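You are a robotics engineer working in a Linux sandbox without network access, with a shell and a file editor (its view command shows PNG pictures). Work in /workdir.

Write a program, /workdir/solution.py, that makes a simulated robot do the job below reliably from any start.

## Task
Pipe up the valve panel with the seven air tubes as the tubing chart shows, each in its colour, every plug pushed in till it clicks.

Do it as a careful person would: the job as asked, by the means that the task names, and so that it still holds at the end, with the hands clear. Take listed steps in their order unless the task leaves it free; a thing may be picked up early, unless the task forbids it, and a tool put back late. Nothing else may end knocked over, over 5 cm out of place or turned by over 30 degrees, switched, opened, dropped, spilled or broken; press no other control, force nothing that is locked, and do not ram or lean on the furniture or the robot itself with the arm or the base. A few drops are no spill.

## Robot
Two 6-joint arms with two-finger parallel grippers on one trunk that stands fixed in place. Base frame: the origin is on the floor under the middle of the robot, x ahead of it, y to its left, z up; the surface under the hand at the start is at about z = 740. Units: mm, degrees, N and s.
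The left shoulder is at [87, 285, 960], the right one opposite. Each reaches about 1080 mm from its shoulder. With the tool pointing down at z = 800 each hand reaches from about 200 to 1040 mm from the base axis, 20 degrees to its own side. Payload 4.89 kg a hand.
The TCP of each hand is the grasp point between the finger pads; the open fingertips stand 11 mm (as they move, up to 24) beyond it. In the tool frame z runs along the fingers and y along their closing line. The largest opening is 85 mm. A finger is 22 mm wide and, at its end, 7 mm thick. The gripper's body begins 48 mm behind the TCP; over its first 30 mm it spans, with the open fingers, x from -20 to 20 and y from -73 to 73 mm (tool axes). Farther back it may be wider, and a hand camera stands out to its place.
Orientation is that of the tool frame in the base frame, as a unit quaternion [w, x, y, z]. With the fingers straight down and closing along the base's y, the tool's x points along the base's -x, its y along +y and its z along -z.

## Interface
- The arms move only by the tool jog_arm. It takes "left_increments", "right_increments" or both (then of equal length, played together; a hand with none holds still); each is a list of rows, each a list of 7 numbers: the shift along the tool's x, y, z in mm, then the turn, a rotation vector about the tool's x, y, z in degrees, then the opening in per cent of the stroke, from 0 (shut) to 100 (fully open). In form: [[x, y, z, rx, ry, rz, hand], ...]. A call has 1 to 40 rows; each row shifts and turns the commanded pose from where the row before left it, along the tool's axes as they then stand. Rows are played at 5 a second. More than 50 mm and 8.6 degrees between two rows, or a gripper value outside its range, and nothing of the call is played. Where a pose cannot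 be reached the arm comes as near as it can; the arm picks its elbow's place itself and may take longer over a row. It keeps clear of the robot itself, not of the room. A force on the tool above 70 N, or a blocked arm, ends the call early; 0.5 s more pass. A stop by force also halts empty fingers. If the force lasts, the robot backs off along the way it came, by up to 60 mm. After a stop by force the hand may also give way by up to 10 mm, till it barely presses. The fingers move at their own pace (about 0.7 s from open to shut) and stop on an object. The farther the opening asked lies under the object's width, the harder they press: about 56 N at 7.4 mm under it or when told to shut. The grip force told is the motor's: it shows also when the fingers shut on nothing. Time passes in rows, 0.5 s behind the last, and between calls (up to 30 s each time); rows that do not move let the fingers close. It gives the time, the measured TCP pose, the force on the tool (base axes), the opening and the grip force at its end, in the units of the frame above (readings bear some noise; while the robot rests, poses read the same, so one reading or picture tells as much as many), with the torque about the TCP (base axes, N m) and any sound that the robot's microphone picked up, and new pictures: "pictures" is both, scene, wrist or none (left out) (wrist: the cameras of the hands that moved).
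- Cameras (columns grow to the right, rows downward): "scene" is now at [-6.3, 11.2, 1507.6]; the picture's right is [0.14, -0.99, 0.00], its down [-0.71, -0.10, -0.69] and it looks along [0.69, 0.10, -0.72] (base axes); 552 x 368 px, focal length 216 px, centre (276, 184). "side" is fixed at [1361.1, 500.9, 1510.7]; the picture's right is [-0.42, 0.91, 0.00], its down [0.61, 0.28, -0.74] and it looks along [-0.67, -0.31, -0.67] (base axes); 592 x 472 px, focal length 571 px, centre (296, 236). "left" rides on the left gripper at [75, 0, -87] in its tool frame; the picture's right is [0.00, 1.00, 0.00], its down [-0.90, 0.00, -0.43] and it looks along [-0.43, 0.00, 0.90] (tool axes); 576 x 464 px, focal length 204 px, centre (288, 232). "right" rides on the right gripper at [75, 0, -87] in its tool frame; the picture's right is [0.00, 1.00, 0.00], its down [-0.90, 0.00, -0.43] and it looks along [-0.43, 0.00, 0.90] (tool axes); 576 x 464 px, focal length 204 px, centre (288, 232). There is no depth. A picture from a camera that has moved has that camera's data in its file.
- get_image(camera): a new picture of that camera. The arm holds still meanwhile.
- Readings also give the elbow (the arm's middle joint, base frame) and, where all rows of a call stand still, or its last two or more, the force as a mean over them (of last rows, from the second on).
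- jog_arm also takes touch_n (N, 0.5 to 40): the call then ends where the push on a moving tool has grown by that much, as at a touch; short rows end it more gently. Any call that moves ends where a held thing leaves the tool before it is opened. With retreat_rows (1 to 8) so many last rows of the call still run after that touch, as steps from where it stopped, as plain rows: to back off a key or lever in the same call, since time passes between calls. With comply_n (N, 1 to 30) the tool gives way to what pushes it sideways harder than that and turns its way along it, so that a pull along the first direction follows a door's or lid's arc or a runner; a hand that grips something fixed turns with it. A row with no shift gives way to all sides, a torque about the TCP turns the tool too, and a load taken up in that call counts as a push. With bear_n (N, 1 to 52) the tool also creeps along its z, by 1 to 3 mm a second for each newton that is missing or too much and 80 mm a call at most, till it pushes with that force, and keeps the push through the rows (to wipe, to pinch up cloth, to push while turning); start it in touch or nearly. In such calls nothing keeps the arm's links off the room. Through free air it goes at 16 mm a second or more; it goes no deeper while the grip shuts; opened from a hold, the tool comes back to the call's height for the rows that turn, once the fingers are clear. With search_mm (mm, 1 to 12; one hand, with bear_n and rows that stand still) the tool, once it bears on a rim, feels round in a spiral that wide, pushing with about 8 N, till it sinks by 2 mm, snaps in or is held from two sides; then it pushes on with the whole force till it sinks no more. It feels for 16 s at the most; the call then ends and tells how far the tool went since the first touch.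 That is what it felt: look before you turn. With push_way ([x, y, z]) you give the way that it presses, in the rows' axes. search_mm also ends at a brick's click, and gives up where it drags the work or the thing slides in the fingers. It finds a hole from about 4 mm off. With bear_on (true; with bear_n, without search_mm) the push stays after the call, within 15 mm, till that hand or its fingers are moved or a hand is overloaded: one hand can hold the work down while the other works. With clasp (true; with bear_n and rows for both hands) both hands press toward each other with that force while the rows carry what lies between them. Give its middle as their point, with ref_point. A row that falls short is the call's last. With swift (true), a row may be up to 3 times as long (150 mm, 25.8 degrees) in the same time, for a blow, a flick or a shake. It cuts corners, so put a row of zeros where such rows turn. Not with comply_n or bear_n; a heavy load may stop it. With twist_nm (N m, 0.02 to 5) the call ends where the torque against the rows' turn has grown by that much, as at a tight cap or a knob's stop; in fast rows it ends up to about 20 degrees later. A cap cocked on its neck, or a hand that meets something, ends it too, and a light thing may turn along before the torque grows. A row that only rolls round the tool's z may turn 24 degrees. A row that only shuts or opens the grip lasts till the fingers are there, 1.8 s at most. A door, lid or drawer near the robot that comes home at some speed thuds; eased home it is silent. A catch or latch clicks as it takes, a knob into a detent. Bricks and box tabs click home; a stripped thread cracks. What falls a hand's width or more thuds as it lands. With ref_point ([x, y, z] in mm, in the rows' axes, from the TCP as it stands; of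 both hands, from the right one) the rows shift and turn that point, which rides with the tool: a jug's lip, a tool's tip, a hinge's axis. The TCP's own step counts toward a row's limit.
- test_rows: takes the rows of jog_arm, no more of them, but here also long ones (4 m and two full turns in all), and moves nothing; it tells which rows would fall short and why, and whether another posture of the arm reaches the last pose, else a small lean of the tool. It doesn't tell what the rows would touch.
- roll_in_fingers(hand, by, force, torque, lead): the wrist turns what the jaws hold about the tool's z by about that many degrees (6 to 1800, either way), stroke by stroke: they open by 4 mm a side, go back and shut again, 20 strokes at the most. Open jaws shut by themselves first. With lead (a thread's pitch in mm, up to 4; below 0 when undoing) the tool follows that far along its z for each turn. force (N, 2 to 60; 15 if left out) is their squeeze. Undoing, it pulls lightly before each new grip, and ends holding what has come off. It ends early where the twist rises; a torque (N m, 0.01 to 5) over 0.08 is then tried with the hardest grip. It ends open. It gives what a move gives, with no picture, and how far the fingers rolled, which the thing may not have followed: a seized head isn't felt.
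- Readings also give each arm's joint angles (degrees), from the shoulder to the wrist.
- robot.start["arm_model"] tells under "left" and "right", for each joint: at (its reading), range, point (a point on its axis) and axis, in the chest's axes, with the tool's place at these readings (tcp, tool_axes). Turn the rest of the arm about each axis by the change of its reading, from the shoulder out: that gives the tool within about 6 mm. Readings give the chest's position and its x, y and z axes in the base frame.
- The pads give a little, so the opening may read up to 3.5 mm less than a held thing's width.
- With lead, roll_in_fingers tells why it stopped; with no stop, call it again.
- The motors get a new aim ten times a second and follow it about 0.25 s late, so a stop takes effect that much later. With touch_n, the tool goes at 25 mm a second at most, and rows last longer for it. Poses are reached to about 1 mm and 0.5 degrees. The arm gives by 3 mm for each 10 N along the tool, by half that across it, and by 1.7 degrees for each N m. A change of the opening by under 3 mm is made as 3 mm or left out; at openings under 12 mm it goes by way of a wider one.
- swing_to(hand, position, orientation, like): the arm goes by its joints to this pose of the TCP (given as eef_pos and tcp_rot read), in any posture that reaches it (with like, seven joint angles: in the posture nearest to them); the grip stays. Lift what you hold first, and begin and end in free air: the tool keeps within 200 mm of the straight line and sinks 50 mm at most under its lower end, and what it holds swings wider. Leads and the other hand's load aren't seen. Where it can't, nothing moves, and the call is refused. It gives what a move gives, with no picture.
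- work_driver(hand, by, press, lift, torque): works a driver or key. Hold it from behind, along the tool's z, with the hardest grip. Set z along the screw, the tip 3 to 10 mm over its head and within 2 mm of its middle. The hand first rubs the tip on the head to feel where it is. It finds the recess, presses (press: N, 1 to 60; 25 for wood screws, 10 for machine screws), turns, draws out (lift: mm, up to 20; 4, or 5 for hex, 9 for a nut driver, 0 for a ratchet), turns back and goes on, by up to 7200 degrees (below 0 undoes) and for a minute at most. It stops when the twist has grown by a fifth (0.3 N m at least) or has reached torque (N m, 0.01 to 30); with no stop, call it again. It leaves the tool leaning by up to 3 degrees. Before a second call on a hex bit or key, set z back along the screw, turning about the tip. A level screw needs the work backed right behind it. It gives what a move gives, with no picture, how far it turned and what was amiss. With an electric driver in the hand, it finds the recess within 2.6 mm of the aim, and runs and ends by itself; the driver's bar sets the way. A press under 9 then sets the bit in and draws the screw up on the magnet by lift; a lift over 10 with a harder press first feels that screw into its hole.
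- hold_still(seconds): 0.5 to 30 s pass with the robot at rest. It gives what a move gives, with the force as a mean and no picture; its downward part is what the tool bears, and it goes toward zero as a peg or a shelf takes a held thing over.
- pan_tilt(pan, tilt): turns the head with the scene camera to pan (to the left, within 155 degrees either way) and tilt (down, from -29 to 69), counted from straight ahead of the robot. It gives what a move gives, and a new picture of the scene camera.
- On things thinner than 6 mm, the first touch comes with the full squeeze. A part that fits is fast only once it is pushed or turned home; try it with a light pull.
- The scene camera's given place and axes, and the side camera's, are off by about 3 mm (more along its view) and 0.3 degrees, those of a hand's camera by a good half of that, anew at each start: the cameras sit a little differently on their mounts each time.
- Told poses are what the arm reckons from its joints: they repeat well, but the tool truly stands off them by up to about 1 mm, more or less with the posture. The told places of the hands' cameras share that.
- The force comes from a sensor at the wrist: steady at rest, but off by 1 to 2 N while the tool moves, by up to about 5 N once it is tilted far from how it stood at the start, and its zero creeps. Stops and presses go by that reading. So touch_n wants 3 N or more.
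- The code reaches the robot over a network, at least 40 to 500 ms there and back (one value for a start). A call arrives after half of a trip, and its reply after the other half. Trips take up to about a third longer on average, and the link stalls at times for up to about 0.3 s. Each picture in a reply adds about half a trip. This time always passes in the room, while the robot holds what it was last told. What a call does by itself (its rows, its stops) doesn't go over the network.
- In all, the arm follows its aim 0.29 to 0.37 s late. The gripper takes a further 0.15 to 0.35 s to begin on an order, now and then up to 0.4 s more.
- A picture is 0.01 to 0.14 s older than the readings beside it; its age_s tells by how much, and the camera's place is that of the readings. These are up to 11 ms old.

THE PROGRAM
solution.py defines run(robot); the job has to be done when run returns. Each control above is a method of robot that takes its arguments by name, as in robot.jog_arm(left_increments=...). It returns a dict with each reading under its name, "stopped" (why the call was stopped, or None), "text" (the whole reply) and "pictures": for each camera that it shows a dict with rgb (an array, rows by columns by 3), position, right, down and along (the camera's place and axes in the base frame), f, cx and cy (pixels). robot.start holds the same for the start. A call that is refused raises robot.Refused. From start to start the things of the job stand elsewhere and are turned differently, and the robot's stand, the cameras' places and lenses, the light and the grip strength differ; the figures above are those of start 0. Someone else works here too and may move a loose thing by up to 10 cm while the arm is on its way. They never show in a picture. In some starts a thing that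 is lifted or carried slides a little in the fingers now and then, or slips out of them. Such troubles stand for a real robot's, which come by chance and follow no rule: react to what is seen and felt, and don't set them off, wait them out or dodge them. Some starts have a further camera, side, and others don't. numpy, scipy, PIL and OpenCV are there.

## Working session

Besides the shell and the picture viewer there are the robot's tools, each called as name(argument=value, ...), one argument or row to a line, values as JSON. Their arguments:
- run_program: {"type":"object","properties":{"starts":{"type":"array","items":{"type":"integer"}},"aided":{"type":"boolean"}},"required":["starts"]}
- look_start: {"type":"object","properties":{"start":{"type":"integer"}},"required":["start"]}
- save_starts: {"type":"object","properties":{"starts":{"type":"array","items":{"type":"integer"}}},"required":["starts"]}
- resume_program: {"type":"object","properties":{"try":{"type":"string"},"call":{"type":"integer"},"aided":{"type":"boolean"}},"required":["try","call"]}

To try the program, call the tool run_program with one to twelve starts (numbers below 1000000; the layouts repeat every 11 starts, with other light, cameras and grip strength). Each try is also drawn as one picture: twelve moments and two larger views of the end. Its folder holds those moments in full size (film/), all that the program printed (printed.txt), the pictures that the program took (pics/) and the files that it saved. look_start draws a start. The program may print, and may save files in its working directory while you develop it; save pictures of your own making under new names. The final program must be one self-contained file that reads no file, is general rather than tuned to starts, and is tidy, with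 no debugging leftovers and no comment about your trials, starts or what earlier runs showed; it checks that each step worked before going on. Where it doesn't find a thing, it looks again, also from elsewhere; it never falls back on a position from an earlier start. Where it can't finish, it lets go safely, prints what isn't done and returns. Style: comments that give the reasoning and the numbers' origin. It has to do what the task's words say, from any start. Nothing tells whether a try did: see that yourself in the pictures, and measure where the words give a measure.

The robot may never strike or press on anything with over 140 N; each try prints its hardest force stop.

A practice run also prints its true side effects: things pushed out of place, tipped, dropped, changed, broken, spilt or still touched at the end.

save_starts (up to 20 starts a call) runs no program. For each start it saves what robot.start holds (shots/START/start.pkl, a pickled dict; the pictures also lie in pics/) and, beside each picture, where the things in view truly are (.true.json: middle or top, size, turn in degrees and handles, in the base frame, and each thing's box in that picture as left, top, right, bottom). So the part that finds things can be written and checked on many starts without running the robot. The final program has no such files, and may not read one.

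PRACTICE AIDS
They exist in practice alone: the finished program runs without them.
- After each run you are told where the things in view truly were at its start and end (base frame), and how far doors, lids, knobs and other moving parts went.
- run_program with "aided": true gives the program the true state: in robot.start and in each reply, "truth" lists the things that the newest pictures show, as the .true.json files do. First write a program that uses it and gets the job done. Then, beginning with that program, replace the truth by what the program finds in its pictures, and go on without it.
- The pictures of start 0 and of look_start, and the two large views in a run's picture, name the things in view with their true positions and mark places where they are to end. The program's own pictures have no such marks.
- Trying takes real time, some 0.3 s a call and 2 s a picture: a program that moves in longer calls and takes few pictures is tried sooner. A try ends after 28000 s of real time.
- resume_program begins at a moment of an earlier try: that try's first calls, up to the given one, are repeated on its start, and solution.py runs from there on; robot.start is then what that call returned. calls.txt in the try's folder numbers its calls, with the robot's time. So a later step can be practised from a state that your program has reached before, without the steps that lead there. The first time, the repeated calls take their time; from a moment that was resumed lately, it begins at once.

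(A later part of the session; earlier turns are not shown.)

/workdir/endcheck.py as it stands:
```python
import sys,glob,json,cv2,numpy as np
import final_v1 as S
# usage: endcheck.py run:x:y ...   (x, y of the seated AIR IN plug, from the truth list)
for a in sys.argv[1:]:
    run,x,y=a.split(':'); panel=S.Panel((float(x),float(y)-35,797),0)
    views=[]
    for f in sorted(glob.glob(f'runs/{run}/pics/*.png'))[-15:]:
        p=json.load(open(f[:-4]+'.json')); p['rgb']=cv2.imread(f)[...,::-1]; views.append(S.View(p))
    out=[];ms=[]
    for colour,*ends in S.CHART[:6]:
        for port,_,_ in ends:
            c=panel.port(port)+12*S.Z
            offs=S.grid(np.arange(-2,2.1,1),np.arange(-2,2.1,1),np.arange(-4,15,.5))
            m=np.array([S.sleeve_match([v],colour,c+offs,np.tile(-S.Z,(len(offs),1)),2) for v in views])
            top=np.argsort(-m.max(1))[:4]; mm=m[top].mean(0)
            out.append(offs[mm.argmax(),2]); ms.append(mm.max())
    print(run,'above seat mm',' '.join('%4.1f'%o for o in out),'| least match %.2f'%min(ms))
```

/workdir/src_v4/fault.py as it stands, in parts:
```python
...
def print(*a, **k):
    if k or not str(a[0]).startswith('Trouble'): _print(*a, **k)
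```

run_program(
  starts=[1052,2064,3076,4088,5100,6112,7124,8136,9148,10160,11172],
)

```text
start 1052: the program ran to its end; ended at 913 s after 287 calls; force stops 0; side effects: none; picture: runs/044_start1052/film.png
truly, at the start (base frame, mm): black air tube middle [703.0, 164.0, 744.0]; black tube plug middle [664.0, 325.0, 747.0], turned -68.0 degrees; black tube plug middle [721.0, -2.0, 746.0], turned 2.0 degrees; blue air tube middle [685.0, 245.0, 743.0]; blue tube plug middle [699.0, 411.0, 746.0], turned -8.0 degrees; blue tube plug middle [674.0, 78.0, 746.0], turned -27.0 degrees; yellow air tube middle [675.0, -238.0, 743.0]; yellow tube plug middle [685.0, -72.0, 746.0], turned -22.0 degrees; yellow tube plug middle [664.0, -405.0, 746.0], turned -167.0 degrees; blue air tube middle [637.0, 234.0, 743.0]; blue tube plug middle [637.0, 401.0, 746.0], turned -153.0 degrees; blue tube plug middle [638.0, 67.0, 746.0], turned -14.0 degrees; yellow air tube middle [633.0, -224.0, 743.0]; yellow tube plug middle [634.0, -57.0, 746.0], turned -19.0 degrees; yellow tube plug middle [632.0, -391.0, 746.0], turned -164.0 degrees; blue air tube middle [594.0, 210.0, 743.0]
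truly, at the end (base frame, mm): black air tube middle [836.0, 112.0, 871.0]; black tube plug middle [812.0, 159.0, 798.0], turned -107.0 degrees; black tube plug middle [788.0, 81.0, 794.0], turned -153.0 degrees; blue air tube middle [856.0, 79.0, 873.0]; blue tube plug middle [858.0, 142.0, 800.0], turned -82.0 degrees; blue tube plug middle [788.0, 46.0, 802.0], turned -156.0 degrees; yellow air tube middle [855.0, -108.0, 873.0]; yellow tube plug middle [788.0, -55.0, 802.0], turned -25.0 degrees; yellow tube plug middle [858.0, -182.0, 800.0], turned -99.0 degrees; blue air tube middle [847.0, -69.0, 877.0]; blue tube plug middle [788.0, -21.0, 802.0], turned -34.0 degrees; blue tube plug middle [858.0, -148.0, 800.0], turned -96.0 degrees; yellow air tube middle [854.0, 31.0, 866.0]; yellow tube plug middle [788.0, 12.0, 802.0], turned 19.0 degrees; yellow tube plug middle [858.0, 107.0, 800.0], turned 92.0 degrees; blue air tube middle [860.0, -63.0, 868.0]
All seven tubes are in; every plug has clicked.

start 2064: the program ran to its end; ended at 884 s after 286 calls; force stops 0; side effects: none; picture: runs/044_start2064/film.png
truly, at the start (base frame, mm): black air tube middle [703.0, 164.0, 744.0]; black tube plug middle [664.0, 325.0, 747.0], turned -68.0 degrees; black tube plug middle [721.0, -2.0, 746.0], turned 2.0 degrees; blue air tube middle [685.0, 245.0, 743.0]; blue tube plug middle [699.0, 411.0, 746.0], turned -8.0 degrees; blue tube plug middle [674.0, 78.0, 746.0], turned -27.0 degrees; yellow air tube middle [675.0, -238.0, 743.0]; yellow tube plug middle [685.0, -72.0, 746.0], turned -22.0 degrees; yellow tube plug middle [664.0, -405.0, 746.0], turned -167.0 degrees; blue air tube middle [637.0, 234.0, 743.0]; blue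 tube plug middle [637.0, 401.0, 746.0], turned -153.0 degrees; blue tube plug middle [638.0, 67.0, 746.0], turned -14.0 degrees; yellow air tube middle [633.0, -224.0, 743.0]; yellow tube plug middle [634.0, -57.0, 746.0], turned -19.0 degrees; yellow tube plug middle [632.0, -391.0, 746.0], turned -164.0 degrees; blue air tube middle [594.0, 210.0, 743.0]
truly, at the end (base frame, mm): black air tube middle [839.0, 110.0, 868.0]; black tube plug middle [812.0, 159.0, 798.0], turned -108.0 degrees; black tube plug middle [788.0, 81.0, 794.0], turned -155.0 degrees; blue air tube middle [857.0, 79.0, 872.0]; blue tube plug middle [858.0, 141.0, 800.0], turned -82.0 degrees; blue tube plug middle [788.0, 47.0, 802.0], turned -155.0 degrees; yellow air tube middle [855.0, -109.0, 871.0]; yellow tube plug middle [788.0, -55.0, 802.0], turned -32.0 degrees; yellow tube plug middle [858.0, -182.0, 800.0], turned -99.0 degrees; blue air tube middle [848.0, -67.0, 876.0]; blue tube plug middle [788.0, -21.0, 802.0], turned -33.0 degrees; blue tube plug middle [858.0, -148.0, 800.0], turned -98.0 degrees; yellow air tube middle [849.0, 33.0, 871.0]; yellow tube plug middle [858.0, 108.0, 800.0], turned -88.0 degrees; yellow tube plug middle [788.0, 13.0, 802.0], turned -159.0 degrees; blue air tube middle [861.0, -61.0, 867.0]
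All seven tubes are in; every plug has clicked.

start 3076: the program ran to its end; ended at 910 s after 297 calls; force stops 0; side effects: none; picture: runs/044_start3076/film.png
truly, at the start (base frame, mm): black air tube middle [703.0, 164.0, 744.0]; black tube plug middle [664.0, 325.0, 747.0], turned -68.0 degrees; black tube plug middle [721.0, -2.0, 746.0], turned 2.0 degrees; blue air tube middle [685.0, 245.0, 743.0]; blue tube plug middle [699.0, 411.0, 746.0], turned -8.0 degrees; blue tube plug middle [674.0, 78.0, 746.0], turned -27.0 degrees; yellow air tube middle [675.0, -238.0, 743.0]; yellow tube plug middle [685.0, -72.0, 746.0], turned -22.0 degrees; yellow tube plug middle [664.0, -405.0, 746.0], turned -167.0 degrees; blue air tube middle [637.0, 234.0, 743.0]; blue tube plug middle [637.0, 401.0, 746.0], turned -153.0 degrees; blue tube plug middle [638.0, 67.0, 746.0], turned -14.0 degrees; yellow air tube middle [633.0, -224.0, 743.0]; yellow tube plug middle [634.0, -57.0, 746.0], turned -19.0 degrees; yellow tube plug middle [632.0, -391.0, 746.0], turned -164.0 degrees; blue air tube middle [594.0, 210.0, 743.0]
truly, at the end (base frame, mm): black air tube middle [838.0, 110.0, 870.0]; black tube plug middle [812.0, 159.0, 798.0], turned -106.0 degrees; black tube plug middle [788.0, 82.0, 794.0], turned -152.0 degrees; blue air tube middle [857.0, 78.0, 872.0]; blue tube plug middle [858.0, 142.0, 800.0], turned -82.0 degrees; blue tube plug middle [788.0, 47.0, 802.0], turned -157.0 degrees; yellow air tube middle [850.0, 32.0, 870.0]; yellow tube plug middle [858.0, 107.0, 800.0], turned -87.0 degrees; yellow tube plug middle [788.0, 13.0, 802.0], turned -158.0 degrees; blue air tube middle [847.0, -69.0, 877.0];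 blue tube plug middle [788.0, -21.0, 802.0], turned -32.0 degrees; blue tube plug middle [858.0, -148.0, 800.0], turned -98.0 degrees; yellow air tube middle [865.0, -107.0, 841.0]; yellow tube plug middle [858.0, -37.0, 800.0], turned -87.0 degrees; yellow tube plug middle [788.0, -123.0, 802.0], turned -146.0 degrees; blue air tube middle [861.0, -64.0, 867.0]
All seven tubes are in; every plug has clicked.

start 4088: the program ran to its end; ended at 865 s after 291 calls; force stops 0; side effects: none; picture: runs/044_start4088/film.png
truly, at the start (base frame, mm): black air tube middle [703.0, 164.0, 744.0]; black tube plug middle [664.0, 325.0, 747.0], turned -68.0 degrees; black tube plug middle [721.0, -2.0, 746.0], turned 2.0 degrees; blue air tube middle [685.0, 245.0, 743.0]; blue tube plug middle [699.0, 411.0, 746.0], turned -8.0 degrees; blue tube plug middle [674.0, 78.0, 746.0], turned -27.0 degrees; yellow air tube middle [675.0, -238.0, 743.0]; yellow tube plug middle [685.0, -72.0, 746.0], turned -22.0 degrees; yellow tube plug middle [664.0, -405.0, 746.0], turned -167.0 degrees; blue air tube middle [637.0, 234.0, 743.0]; blue tube plug middle [637.0, 401.0, 746.0], turned -153.0 degrees; blue tube plug middle [638.0, 67.0, 746.0], turned -14.0 degrees; yellow air tube middle [633.0, -224.0, 743.0]; yellow tube plug middle [634.0, -57.0, 746.0], turned -19.0 degrees; yellow tube plug middle [632.0, -391.0, 746.0], turned -164.0 degrees; blue air tube middle [594.0, 210.0, 743.0]
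truly, at the end (base frame, mm): black air tube middle [837.0, 110.0, 870.0]; black tube plug middle [812.0, 159.0, 798.0], turned -108.0 degrees; black tube plug middle [788.0, 81.0, 794.0], turned -154.0 degrees; blue air tube middle [856.0, 77.0, 873.0]; blue tube plug middle [858.0, 141.0, 800.0], turned -82.0 degrees; blue tube plug middle [788.0, 46.0, 802.0], turned -156.0 degrees; yellow air tube middle [850.0, 34.0, 870.0]; yellow tube plug middle [858.0, 108.0, 800.0], turned -85.0 degrees; yellow tube plug middle [788.0, 13.0, 802.0], turned -158.0 degrees; blue air tube middle [861.0, -64.0, 867.0]; blue tube plug middle [858.0, -4.0, 800.0], turned -84.0 degrees; blue tube plug middle [788.0, -89.0, 802.0], turned -151.0 degrees; yellow air tube middle [854.0, -109.0, 872.0]; yellow tube plug middle [788.0, -55.0, 802.0], turned -28.0 degrees; yellow tube plug middle [858.0, -182.0, 800.0], turned -102.0 degrees; blue air tube middle [847.0, -69.0, 877.0]
Trouble with the tube for TEAL SHUT: stopped in row 11 (left hand): the held thing left the tool; the commanded pose is now the measured one.
All seven tubes are in; every plug has clicked.

start 5100: the program ran to its end; ended at 904 s after 292 calls; force stops 0; side effects: none; picture: runs/044_start5100/film.png
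truly, at the start (base frame, mm): black air tube middle [703.0, 164.0, 744.0]; black tube plug middle [664.0, 325.0, 747.0], turned -68.0 degrees; black tube plug middle [721.0, -2.0, 746.0], turned 2.0 degrees; blue air tube middle [685.0, 245.0, 743.0]; blue tube plug middle [699.0, 411.0, 746.0], turned -8.0 degrees; blue tube plug middle [674.0, 78.0, 746.0], turned -27.0 degrees; yellow air tube middle [675.0, -238.0, 743.0]; yellow tube plug middle [685.0, -72.0, 746.0], turned -22.0 degrees; yellow tube plug middle [664.0, -405.0, 746.0], turned -167.0 degrees; blue air tube middle [637.0, 234.0, 743.0]; blue tube plug middle [637.0, 401.0, 746.0], turned -153.0 degrees; blue tube plug middle [638.0, 67.0, 746.0], turned -14.0 degrees; yellow air tube middle [633.0, -224.0, 743.0]; yellow tube plug middle [634.0, -57.0, 746.0], turned -19.0 degrees; yellow tube plug middle [632.0, -391.0, 746.0], turned -164.0 degrees; blue air tube middle [594.0, 210.0, 743.0]
truly, at the end (base frame, mm): black air tube middle [837.0, 110.0, 870.0]; black tube plug middle [812.0, 158.0, 798.0], turned -110.0 degrees; black tube plug middle [788.0, 82.0, 794.0], turned -153.0 degrees; blue air tube middle [855.0, 80.0, 874.0]; blue tube plug middle [858.0, 142.0, 800.0], turned -82.0 degrees; blue tube plug middle [788.0, 47.0, 802.0], turned -156.0 degrees; yellow air tube middle [849.0, 33.0, 870.0]; yellow tube plug middle [858.0, 108.0, 800.0], turned -89.0 degrees; yellow tube plug middle [788.0, 13.0, 802.0], turned -158.0 degrees; blue air tube middle [847.0, -68.0, 876.0]; blue tube plug middle [788.0, -21.0, 802.0], turned -32.0 degrees; blue tube plug middle [858.0, -148.0, 800.0], turned -97.0 degrees; yellow air tube middle [865.0, -107.0, 842.0]; yellow tube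 plug middle [858.0, -37.0, 800.0], turned -88.0 degrees; yellow tube plug middle [788.0, -123.0, 802.0], turned -145.0 degrees; blue air tube middle [861.0, -64.0, 867.0]
All seven tubes are in; every plug has clicked.

start 6112: the program ran to its end; ended at 827 s after 283 calls; force stops 0; side effects: none; picture: runs/044_start6112/film.png
truly, at the start (base frame, mm): black air tube middle [703.0, 164.0, 744.0]; black tube plug middle [664.0, 325.0, 747.0], turned -68.0 degrees; black tube plug middle [721.0, -2.0, 746.0], turned 2.0 degrees; blue air tube middle [685.0, 245.0, 743.0]; blue tube plug middle [699.0, 411.0, 746.0], turned -8.0 degrees; blue tube plug middle [674.0, 78.0, 746.0], turned -27.0 degrees; yellow air tube middle [675.0, -238.0, 743.0]; yellow tube plug middle [685.0, -72.0, 746.0], turned -22.0 degrees; yellow tube plug middle [664.0, -405.0, 746.0], turned -167.0 degrees; blue air tube middle [637.0, 234.0, 743.0]; blue tube plug middle [637.0, 401.0, 746.0], turned -153.0 degrees; blue tube plug middle [638.0, 67.0, 746.0], turned -14.0 degrees; yellow air tube middle [633.0, -224.0, 743.0]; yellow tube plug middle [634.0, -57.0, 746.0], turned -19.0 degrees; yellow tube plug middle [632.0, -391.0, 746.0], turned -164.0 degrees; blue air tube middle [594.0, 210.0, 743.0]
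truly, at the end (base frame, mm): black air tube middle [836.0, 110.0, 870.0]; black tube plug middle [812.0, 159.0, 798.0], turned -108.0 degrees; black tube plug middle [788.0, 82.0, 794.0], turned -152.0 degrees; blue air tube middle [855.0, 78.0, 873.0]; blue tube plug middle [858.0, 141.0, 800.0], turned -83.0 degrees; blue tube plug middle [788.0, 46.0, 802.0], turned -157.0 degrees; yellow air tube middle [854.0, -108.0, 872.0]; yellow tube plug middle [788.0, -56.0, 802.0], turned -27.0 degrees; yellow tube plug middle [858.0, -182.0, 800.0], turned -102.0 degrees; blue air tube middle [847.0, -70.0, 877.0]; blue tube plug middle [788.0, -21.0, 802.0], turned -33.0 degrees; blue tube plug middle [858.0, -148.0, 800.0], turned -97.0 degrees; yellow air tube middle [865.0, -107.0, 843.0]; yellow tube plug middle [858.0, -37.0, 800.0], turned -88.0 degrees; yellow tube plug middle [788.0, -123.0, 802.0], turned -146.0 degrees; blue air tube middle [860.0, -64.0, 868.0]
All seven tubes are in; every plug has clicked.

start 7124: the program ran to its end; ended at 826 s after 284 calls; force stops 0; side effects: none; picture: runs/044_start7124/film.png
truly, at the start (base frame, mm): black air tube middle [703.0, 164.0, 744.0]; black tube plug middle [664.0, 325.0, 747.0], turned -68.0 degrees; black tube plug middle [721.0, -2.0, 746.0], turned 2.0 degrees; blue air tube middle [685.0, 245.0, 743.0]; blue tube plug middle [699.0, 411.0, 746.0], turned -8.0 degrees; blue tube plug middle [674.0, 78.0, 746.0], turned -27.0 degrees; yellow air tube middle [675.0, -238.0, 743.0]; yellow tube plug middle [685.0, -72.0, 746.0], turned -22.0 degrees; yellow tube plug middle [664.0, -405.0, 746.0], turned -167.0 degrees; blue air tube middle [637.0, 234.0, 743.0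]; blue tube plug middle [637.0, 401.0, 746.0], turned -153.0 degrees; blue tube plug middle [638.0, 67.0, 746.0], turned -14.0 degrees; yellow air tube middle [633.0, -224.0, 743.0]; yellow tube plug middle [634.0, -57.0, 746.0], turned -19.0 degrees; yellow tube plug middle [632.0, -391.0, 746.0], turned -164.0 degrees; blue air tube middle [594.0, 210.0, 743.0]
truly, at the end (base frame, mm): black air tube middle [837.0, 111.0, 870.0]; black tube plug middle [812.0, 159.0, 798.0], turned -108.0 degrees; black tube plug middle [788.0, 82.0, 794.0], turned -151.0 degrees; blue air tube middle [856.0, 79.0, 873.0]; blue tube plug middle [858.0, 142.0, 800.0], turned -81.0 degrees; blue tube plug middle [788.0, 46.0, 802.0], turned -156.0 degrees; yellow air tube middle [848.0, 33.0, 871.0]; yellow tube plug middle [858.0, 108.0, 800.0], turned -89.0 degrees; yellow tube plug middle [788.0, 13.0, 802.0], turned -159.0 degrees; blue air tube middle [848.0, -69.0, 876.0]; blue tube plug middle [788.0, -21.0, 802.0], turned -31.0 degrees; blue tube plug middle [858.0, -148.0, 800.0], turned -100.0 degrees; yellow air tube middle [855.0, -108.0, 871.0]; yellow tube plug middle [788.0, -55.0, 802.0], turned -24.0 degrees; yellow tube plug middle [858.0, -182.0, 800.0], turned -102.0 degrees; blue air tube middle [861.0, -64.0, 866.0]
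All seven tubes are in; every plug has clicked.

start 8136: the program ran to its end; ended at 847 s after 284 calls; force stops 0; side effects: none; picture: runs/044_start8136/film.png
truly, at the start (base frame, mm): black air tube middle [703.0, 164.0, 744.0]; black tube plug middle [664.0, 325.0, 747.0], turned -68.0 degrees; black tube plug middle [721.0, -2.0, 746.0], turned 2.0 degrees; blue air tube middle [685.0, 245.0, 743.0]; blue tube plug middle [699.0, 411.0, 746.0], turned -8.0 degrees; blue tube plug middle [674.0, 78.0, 746.0], turned -27.0 degrees; yellow air tube middle [675.0, -238.0, 743.0]; yellow tube plug middle [685.0, -72.0, 746.0], turned -22.0 degrees; yellow tube plug middle [664.0, -405.0, 746.0], turned -167.0 degrees; blue air tube middle [637.0, 234.0, 743.0]; blue tube plug middle [637.0, 401.0, 746.0], turned -153.0 degrees; blue tube plug middle [638.0, 67.0, 746.0], turned -14.0 degrees; yellow air tube middle [633.0, -224.0, 743.0]; yellow tube plug middle [634.0, -57.0, 746.0], turned -19.0 degrees; yellow tube plug middle [632.0, -391.0, 746.0], turned -164.0 degrees; blue air tube middle [594.0, 210.0, 743.0]
truly, at the end (base frame, mm): black air tube middle [837.0, 109.0, 870.0]; black tube plug middle [812.0, 158.0, 798.0], turned -108.0 degrees; black tube plug middle [788.0, 82.0, 794.0], turned -151.0 degrees; blue air tube middle [858.0, 76.0, 870.0]; blue tube plug middle [858.0, 142.0, 800.0], turned -84.0 degrees; blue tube plug middle [788.0, 46.0, 802.0], turned -158.0 degrees; yellow air tube middle [855.0, -106.0, 872.0]; yellow tube plug middle [858.0, -182.0, 800.0], turned 76.0 degrees; yellow tube plug middle [788.0, -55.0, 802.0], turned 150.0 degrees; blue air tube middle [849.0, -69.0, 875.0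]; blue tube plug middle [788.0, -21.0, 802.0], turned -36.0 degrees; blue tube plug middle [858.0, -148.0, 800.0], turned -96.0 degrees; yellow air tube middle [853.0, 33.0, 868.0]; yellow tube plug middle [788.0, 13.0, 802.0], turned 17.0 degrees; yellow tube plug middle [858.0, 108.0, 800.0], turned 89.0 degrees; blue air tube middle [861.0, -65.0, 866.0]
All seven tubes are in; every plug has clicked.

start 9148: the program ran to its end; ended at 833 s after 281 calls; force stops 0; side effects: none; picture: runs/044_start9148/film.png
truly, at the start (base frame, mm): black air tube middle [703.0, 164.0, 744.0]; black tube plug middle [664.0, 325.0, 747.0], turned -68.0 degrees; black tube plug middle [721.0, -2.0, 746.0], turned 2.0 degrees; blue air tube middle [685.0, 245.0, 743.0]; blue tube plug middle [699.0, 411.0, 746.0], turned -8.0 degrees; blue tube plug middle [674.0, 78.0, 746.0], turned -27.0 degrees; yellow air tube middle [675.0, -238.0, 743.0]; yellow tube plug middle [685.0, -72.0, 746.0], turned -22.0 degrees; yellow tube plug middle [664.0, -405.0, 746.0], turned -167.0 degrees; blue air tube middle [637.0, 234.0, 743.0]; blue tube plug middle [637.0, 401.0, 746.0], turned -153.0 degrees; blue tube plug middle [638.0, 67.0, 746.0], turned -14.0 degrees; yellow air tube middle [633.0, -224.0, 743.0]; yellow tube plug middle [634.0, -57.0, 746.0], turned -19.0 degrees; yellow tube plug middle [632.0, -391.0, 746.0], turned -164.0 degrees; blue air tube middle [594.0, 210.0, 743.0]
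truly, at the end (base frame, mm): black air tube middle [840.0, 109.0, 868.0]; black tube plug middle [812.0, 159.0, 798.0], turned -108.0 degrees; black tube plug middle [788.0, 81.0, 794.0], turned -154.0 degrees; blue air tube middle [846.0, -69.0, 877.0]; blue tube plug middle [788.0, -21.0, 802.0], turned -32.0 degrees; blue tube plug middle [858.0, -148.0, 800.0], turned -99.0 degrees; yellow air tube middle [854.0, 31.0, 865.0]; yellow tube plug middle [788.0, 13.0, 802.0], turned 19.0 degrees; yellow tube plug middle [858.0, 107.0, 800.0], turned 89.0 degrees; blue air tube middle [857.0, 75.0, 871.0]; blue tube plug middle [858.0, 141.0, 800.0], turned -84.0 degrees; blue tube plug middle [788.0, 46.0, 802.0], turned -158.0 degrees; yellow air tube middle [854.0, -109.0, 873.0]; yellow tube plug middle [788.0, -55.0, 802.0], turned -28.0 degrees; yellow tube plug middle [858.0, -182.0, 800.0], turned -102.0 degrees; blue air tube middle [860.0, -64.0, 867.0]
All seven tubes are in; every plug has clicked.

start 10160: the program ran to its end; ended at 1025 s after 311 calls; force stops 0; side effects: none; picture: runs/044_start10160/film.png
truly, at the start (base frame, mm): black air tube middle [703.0, 164.0, 744.0]; black tube plug middle [664.0, 325.0, 747.0], turned -68.0 degrees; black tube plug middle [721.0, -2.0, 746.0], turned 2.0 degrees; blue air tube middle [685.0, 245.0, 743.0]; blue tube plug middle [699.0, 411.0, 746.0], turned -8.0 degrees; blue tube plug middle [674.0, 78.0, 746.0], turned -27.0 degrees; yellow air tube middle [675.0, -238.0, 743.0]; yellow tube plug middle [685.0, -72.0, 746.0], turned -22.0 degrees; yellow tube plug middle [664.0, -405.0, 746.0], turned -167.0 degrees; blue air tube middle [637.0, 234.0, 743.0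]; blue tube plug middle [637.0, 401.0, 746.0], turned -153.0 degrees; blue tube plug middle [638.0, 67.0, 746.0], turned -14.0 degrees; yellow air tube middle [633.0, -224.0, 743.0]; yellow tube plug middle [634.0, -57.0, 746.0], turned -19.0 degrees; yellow tube plug middle [632.0, -391.0, 746.0], turned -164.0 degrees; blue air tube middle [594.0, 210.0, 743.0]
truly, at the end (base frame, mm): black air tube middle [835.0, 109.0, 871.0]; black tube plug middle [812.0, 159.0, 798.0], turned -108.0 degrees; black tube plug middle [788.0, 81.0, 794.0], turned -153.0 degrees; blue air tube middle [860.0, 68.0, 857.0]; blue tube plug middle [858.0, 142.0, 800.0], turned -83.0 degrees; blue tube plug middle [788.0, 47.0, 802.0], turned -142.0 degrees; yellow air tube middle [853.0, 30.0, 864.0]; yellow tube plug middle [858.0, 108.0, 800.0], turned -87.0 degrees; yellow tube plug middle [788.0, 13.0, 802.0], turned -158.0 degrees; blue air tube middle [846.0, -71.0, 878.0]; blue tube plug middle [788.0, -21.0, 802.0], turned -31.0 degrees; blue tube plug middle [858.0, -148.0, 800.0], turned -97.0 degrees; yellow air tube middle [853.0, -108.0, 873.0]; yellow tube plug middle [788.0, -55.0, 802.0], turned -27.0 degrees; yellow tube plug middle [858.0, -182.0, 800.0], turned -100.0 degrees; blue air tube middle [859.0, -65.0, 868.0]
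Trouble with the tube for RED OPEN: the plug does not go into 1A.
All seven tubes are in; every plug has clicked.

start 11172: the program ran to its end; ended at 868 s after 293 calls; force stops 0; side effects: none; picture: runs/044_start11172/film.png
truly, at the start (base frame, mm): black air tube middle [703.0, 164.0, 744.0]; black tube plug middle [664.0, 325.0, 747.0], turned -68.0 degrees; black tube plug middle [721.0, -2.0, 746.0], turned 2.0 degrees; blue air tube middle [685.0, 245.0, 743.0]; blue tube plug middle [699.0, 411.0, 746.0], turned -8.0 degrees; blue tube plug middle [674.0, 78.0, 746.0], turned -27.0 degrees; yellow air tube middle [675.0, -238.0, 743.0]; yellow tube plug middle [685.0, -72.0, 746.0], turned -22.0 degrees; yellow tube plug middle [664.0, -405.0, 746.0], turned -167.0 degrees; blue air tube middle [637.0, 234.0, 743.0]; blue tube plug middle [637.0, 401.0, 746.0], turned -153.0 degrees; blue tube plug middle [638.0, 67.0, 746.0], turned -14.0 degrees; yellow air tube middle [633.0, -224.0, 743.0]; yellow tube plug middle [634.0, -57.0, 746.0], turned -19.0 degrees; yellow tube plug middle [632.0, -391.0, 746.0], turned -164.0 degrees; blue air tube middle [594.0, 210.0, 743.0]
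truly, at the end (base frame, mm): black air tube middle [837.0, 109.0, 870.0]; black tube plug middle [812.0, 159.0, 798.0], turned -106.0 degrees; black tube plug middle [788.0, 81.0, 794.0], turned -153.0 degrees; blue air tube middle [849.0, 69.0, 874.0]; blue tube plug middle [858.0, 142.0, 800.0], turned -87.0 degrees; blue tube plug middle [788.0, 46.0, 802.0], turned -161.0 degrees; yellow air tube middle [854.0, -108.0, 873.0]; yellow tube plug middle [858.0, -182.0, 800.0], turned 78.0 degrees; yellow tube plug middle [788.0, -55.0, 802.0], turned 147.0 degrees; blue air tube middle [847.0, -69.0, 877.0]; blue tube plug middle [788.0, -21.0, 802.0], turned -32.0 degrees; blue tube plug middle [858.0, -148.0, 800.0], turned -100.0 degrees; yellow air tube middle [858.0, 46.0, 872.0]; yellow tube plug middle [858.0, 108.0, 800.0], turned -81.0 degrees; yellow tube plug middle [788.0, 12.0, 802.0], turned -157.0 degrees; blue air tube middle [860.0, -65.0, 867.0]
All seven tubes are in; every plug has clicked.
```

```bash
cd /workdir && md5sum solution.py && python endcheck.py $(for s in 1052 2064 3076 4088 5100 6112 7124 8136 9148 10160 11172; do echo 044_start$s:788:82; done); python -c "print([ (s, s%11) for s in range(700001,700012)])"
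```

```text
da70a5dc954e0fc8b7f3f3e18644c5eb  solution.py
044_start1052 above seat mm  1.0 -1.0 -0.5  0.0  0.0 -0.5  1.0  0.0 -0.5  0.0 -3.0 -3.0 | least match 0.79
044_start2064 above seat mm  0.0  0.0 -1.0 -2.0 -1.0  1.0  0.5  2.5  0.5  1.0 -0.5 -2.0 | least match 0.82
044_start3076 above seat mm  2.0  0.5  0.0  0.5 -1.0 -1.5  1.0  1.5 -1.5  1.5 -2.5 -2.0 | least match 0.82
044_start4088 above seat mm -1.5 -0.5 -2.5 -1.5 -2.5 -1.0 -1.0  1.0 -0.5 -2.0 -2.0 -3.0 | least match 0.78
044_start5100 above seat mm  1.0  1.0 -0.5 -0.5 -1.0  0.0  1.0  2.0 -1.0  0.5 -2.0 -2.5 | least match 0.80
044_start6112 above seat mm -0.5 -2.0 -1.5 -1.0 -2.0 -2.0  0.0  2.0  1.0  0.0 -0.5 -1.0 | least match 0.71
044_start7124 above seat mm -2.5 -4.0 -4.0 -4.0 -4.0 -4.0 -3.0 -3.5 -3.0 -2.5 -4.0 -4.0 | least match 0.75
044_start8136 above seat mm  1.5  1.5 -0.5  0.0  0.0  0.0  1.0  3.5 -1.0  2.0 -2.0  0.0 | least match 0.64
044_start9148 above seat mm -1.5 -2.5 -3.0 -2.0 -2.5 -2.0 -1.5  0.0 -2.5 -0.5 -2.5 -2.5 | least match 0.85
044_start10160 above seat mm  0.5  2.0  0.0 -0.5 -2.0  1.5  1.0  1.5  0.0  1.5 -1.0 -2.0 | least match 0.83
044_start11172 above seat mm  0.0  0.5 -1.0  0.5 -0.5 -2.0  1.0  0.5  0.5  1.0 -2.5 -3.0 | least match 0.67
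[(700001, 5), (700002, 6), (700003, 7), (700004, 8), (700005, 9), (700006, 10), (700007, 0), (700008, 1), (700009, 2), (700010, 3), (700011, 4)]
```

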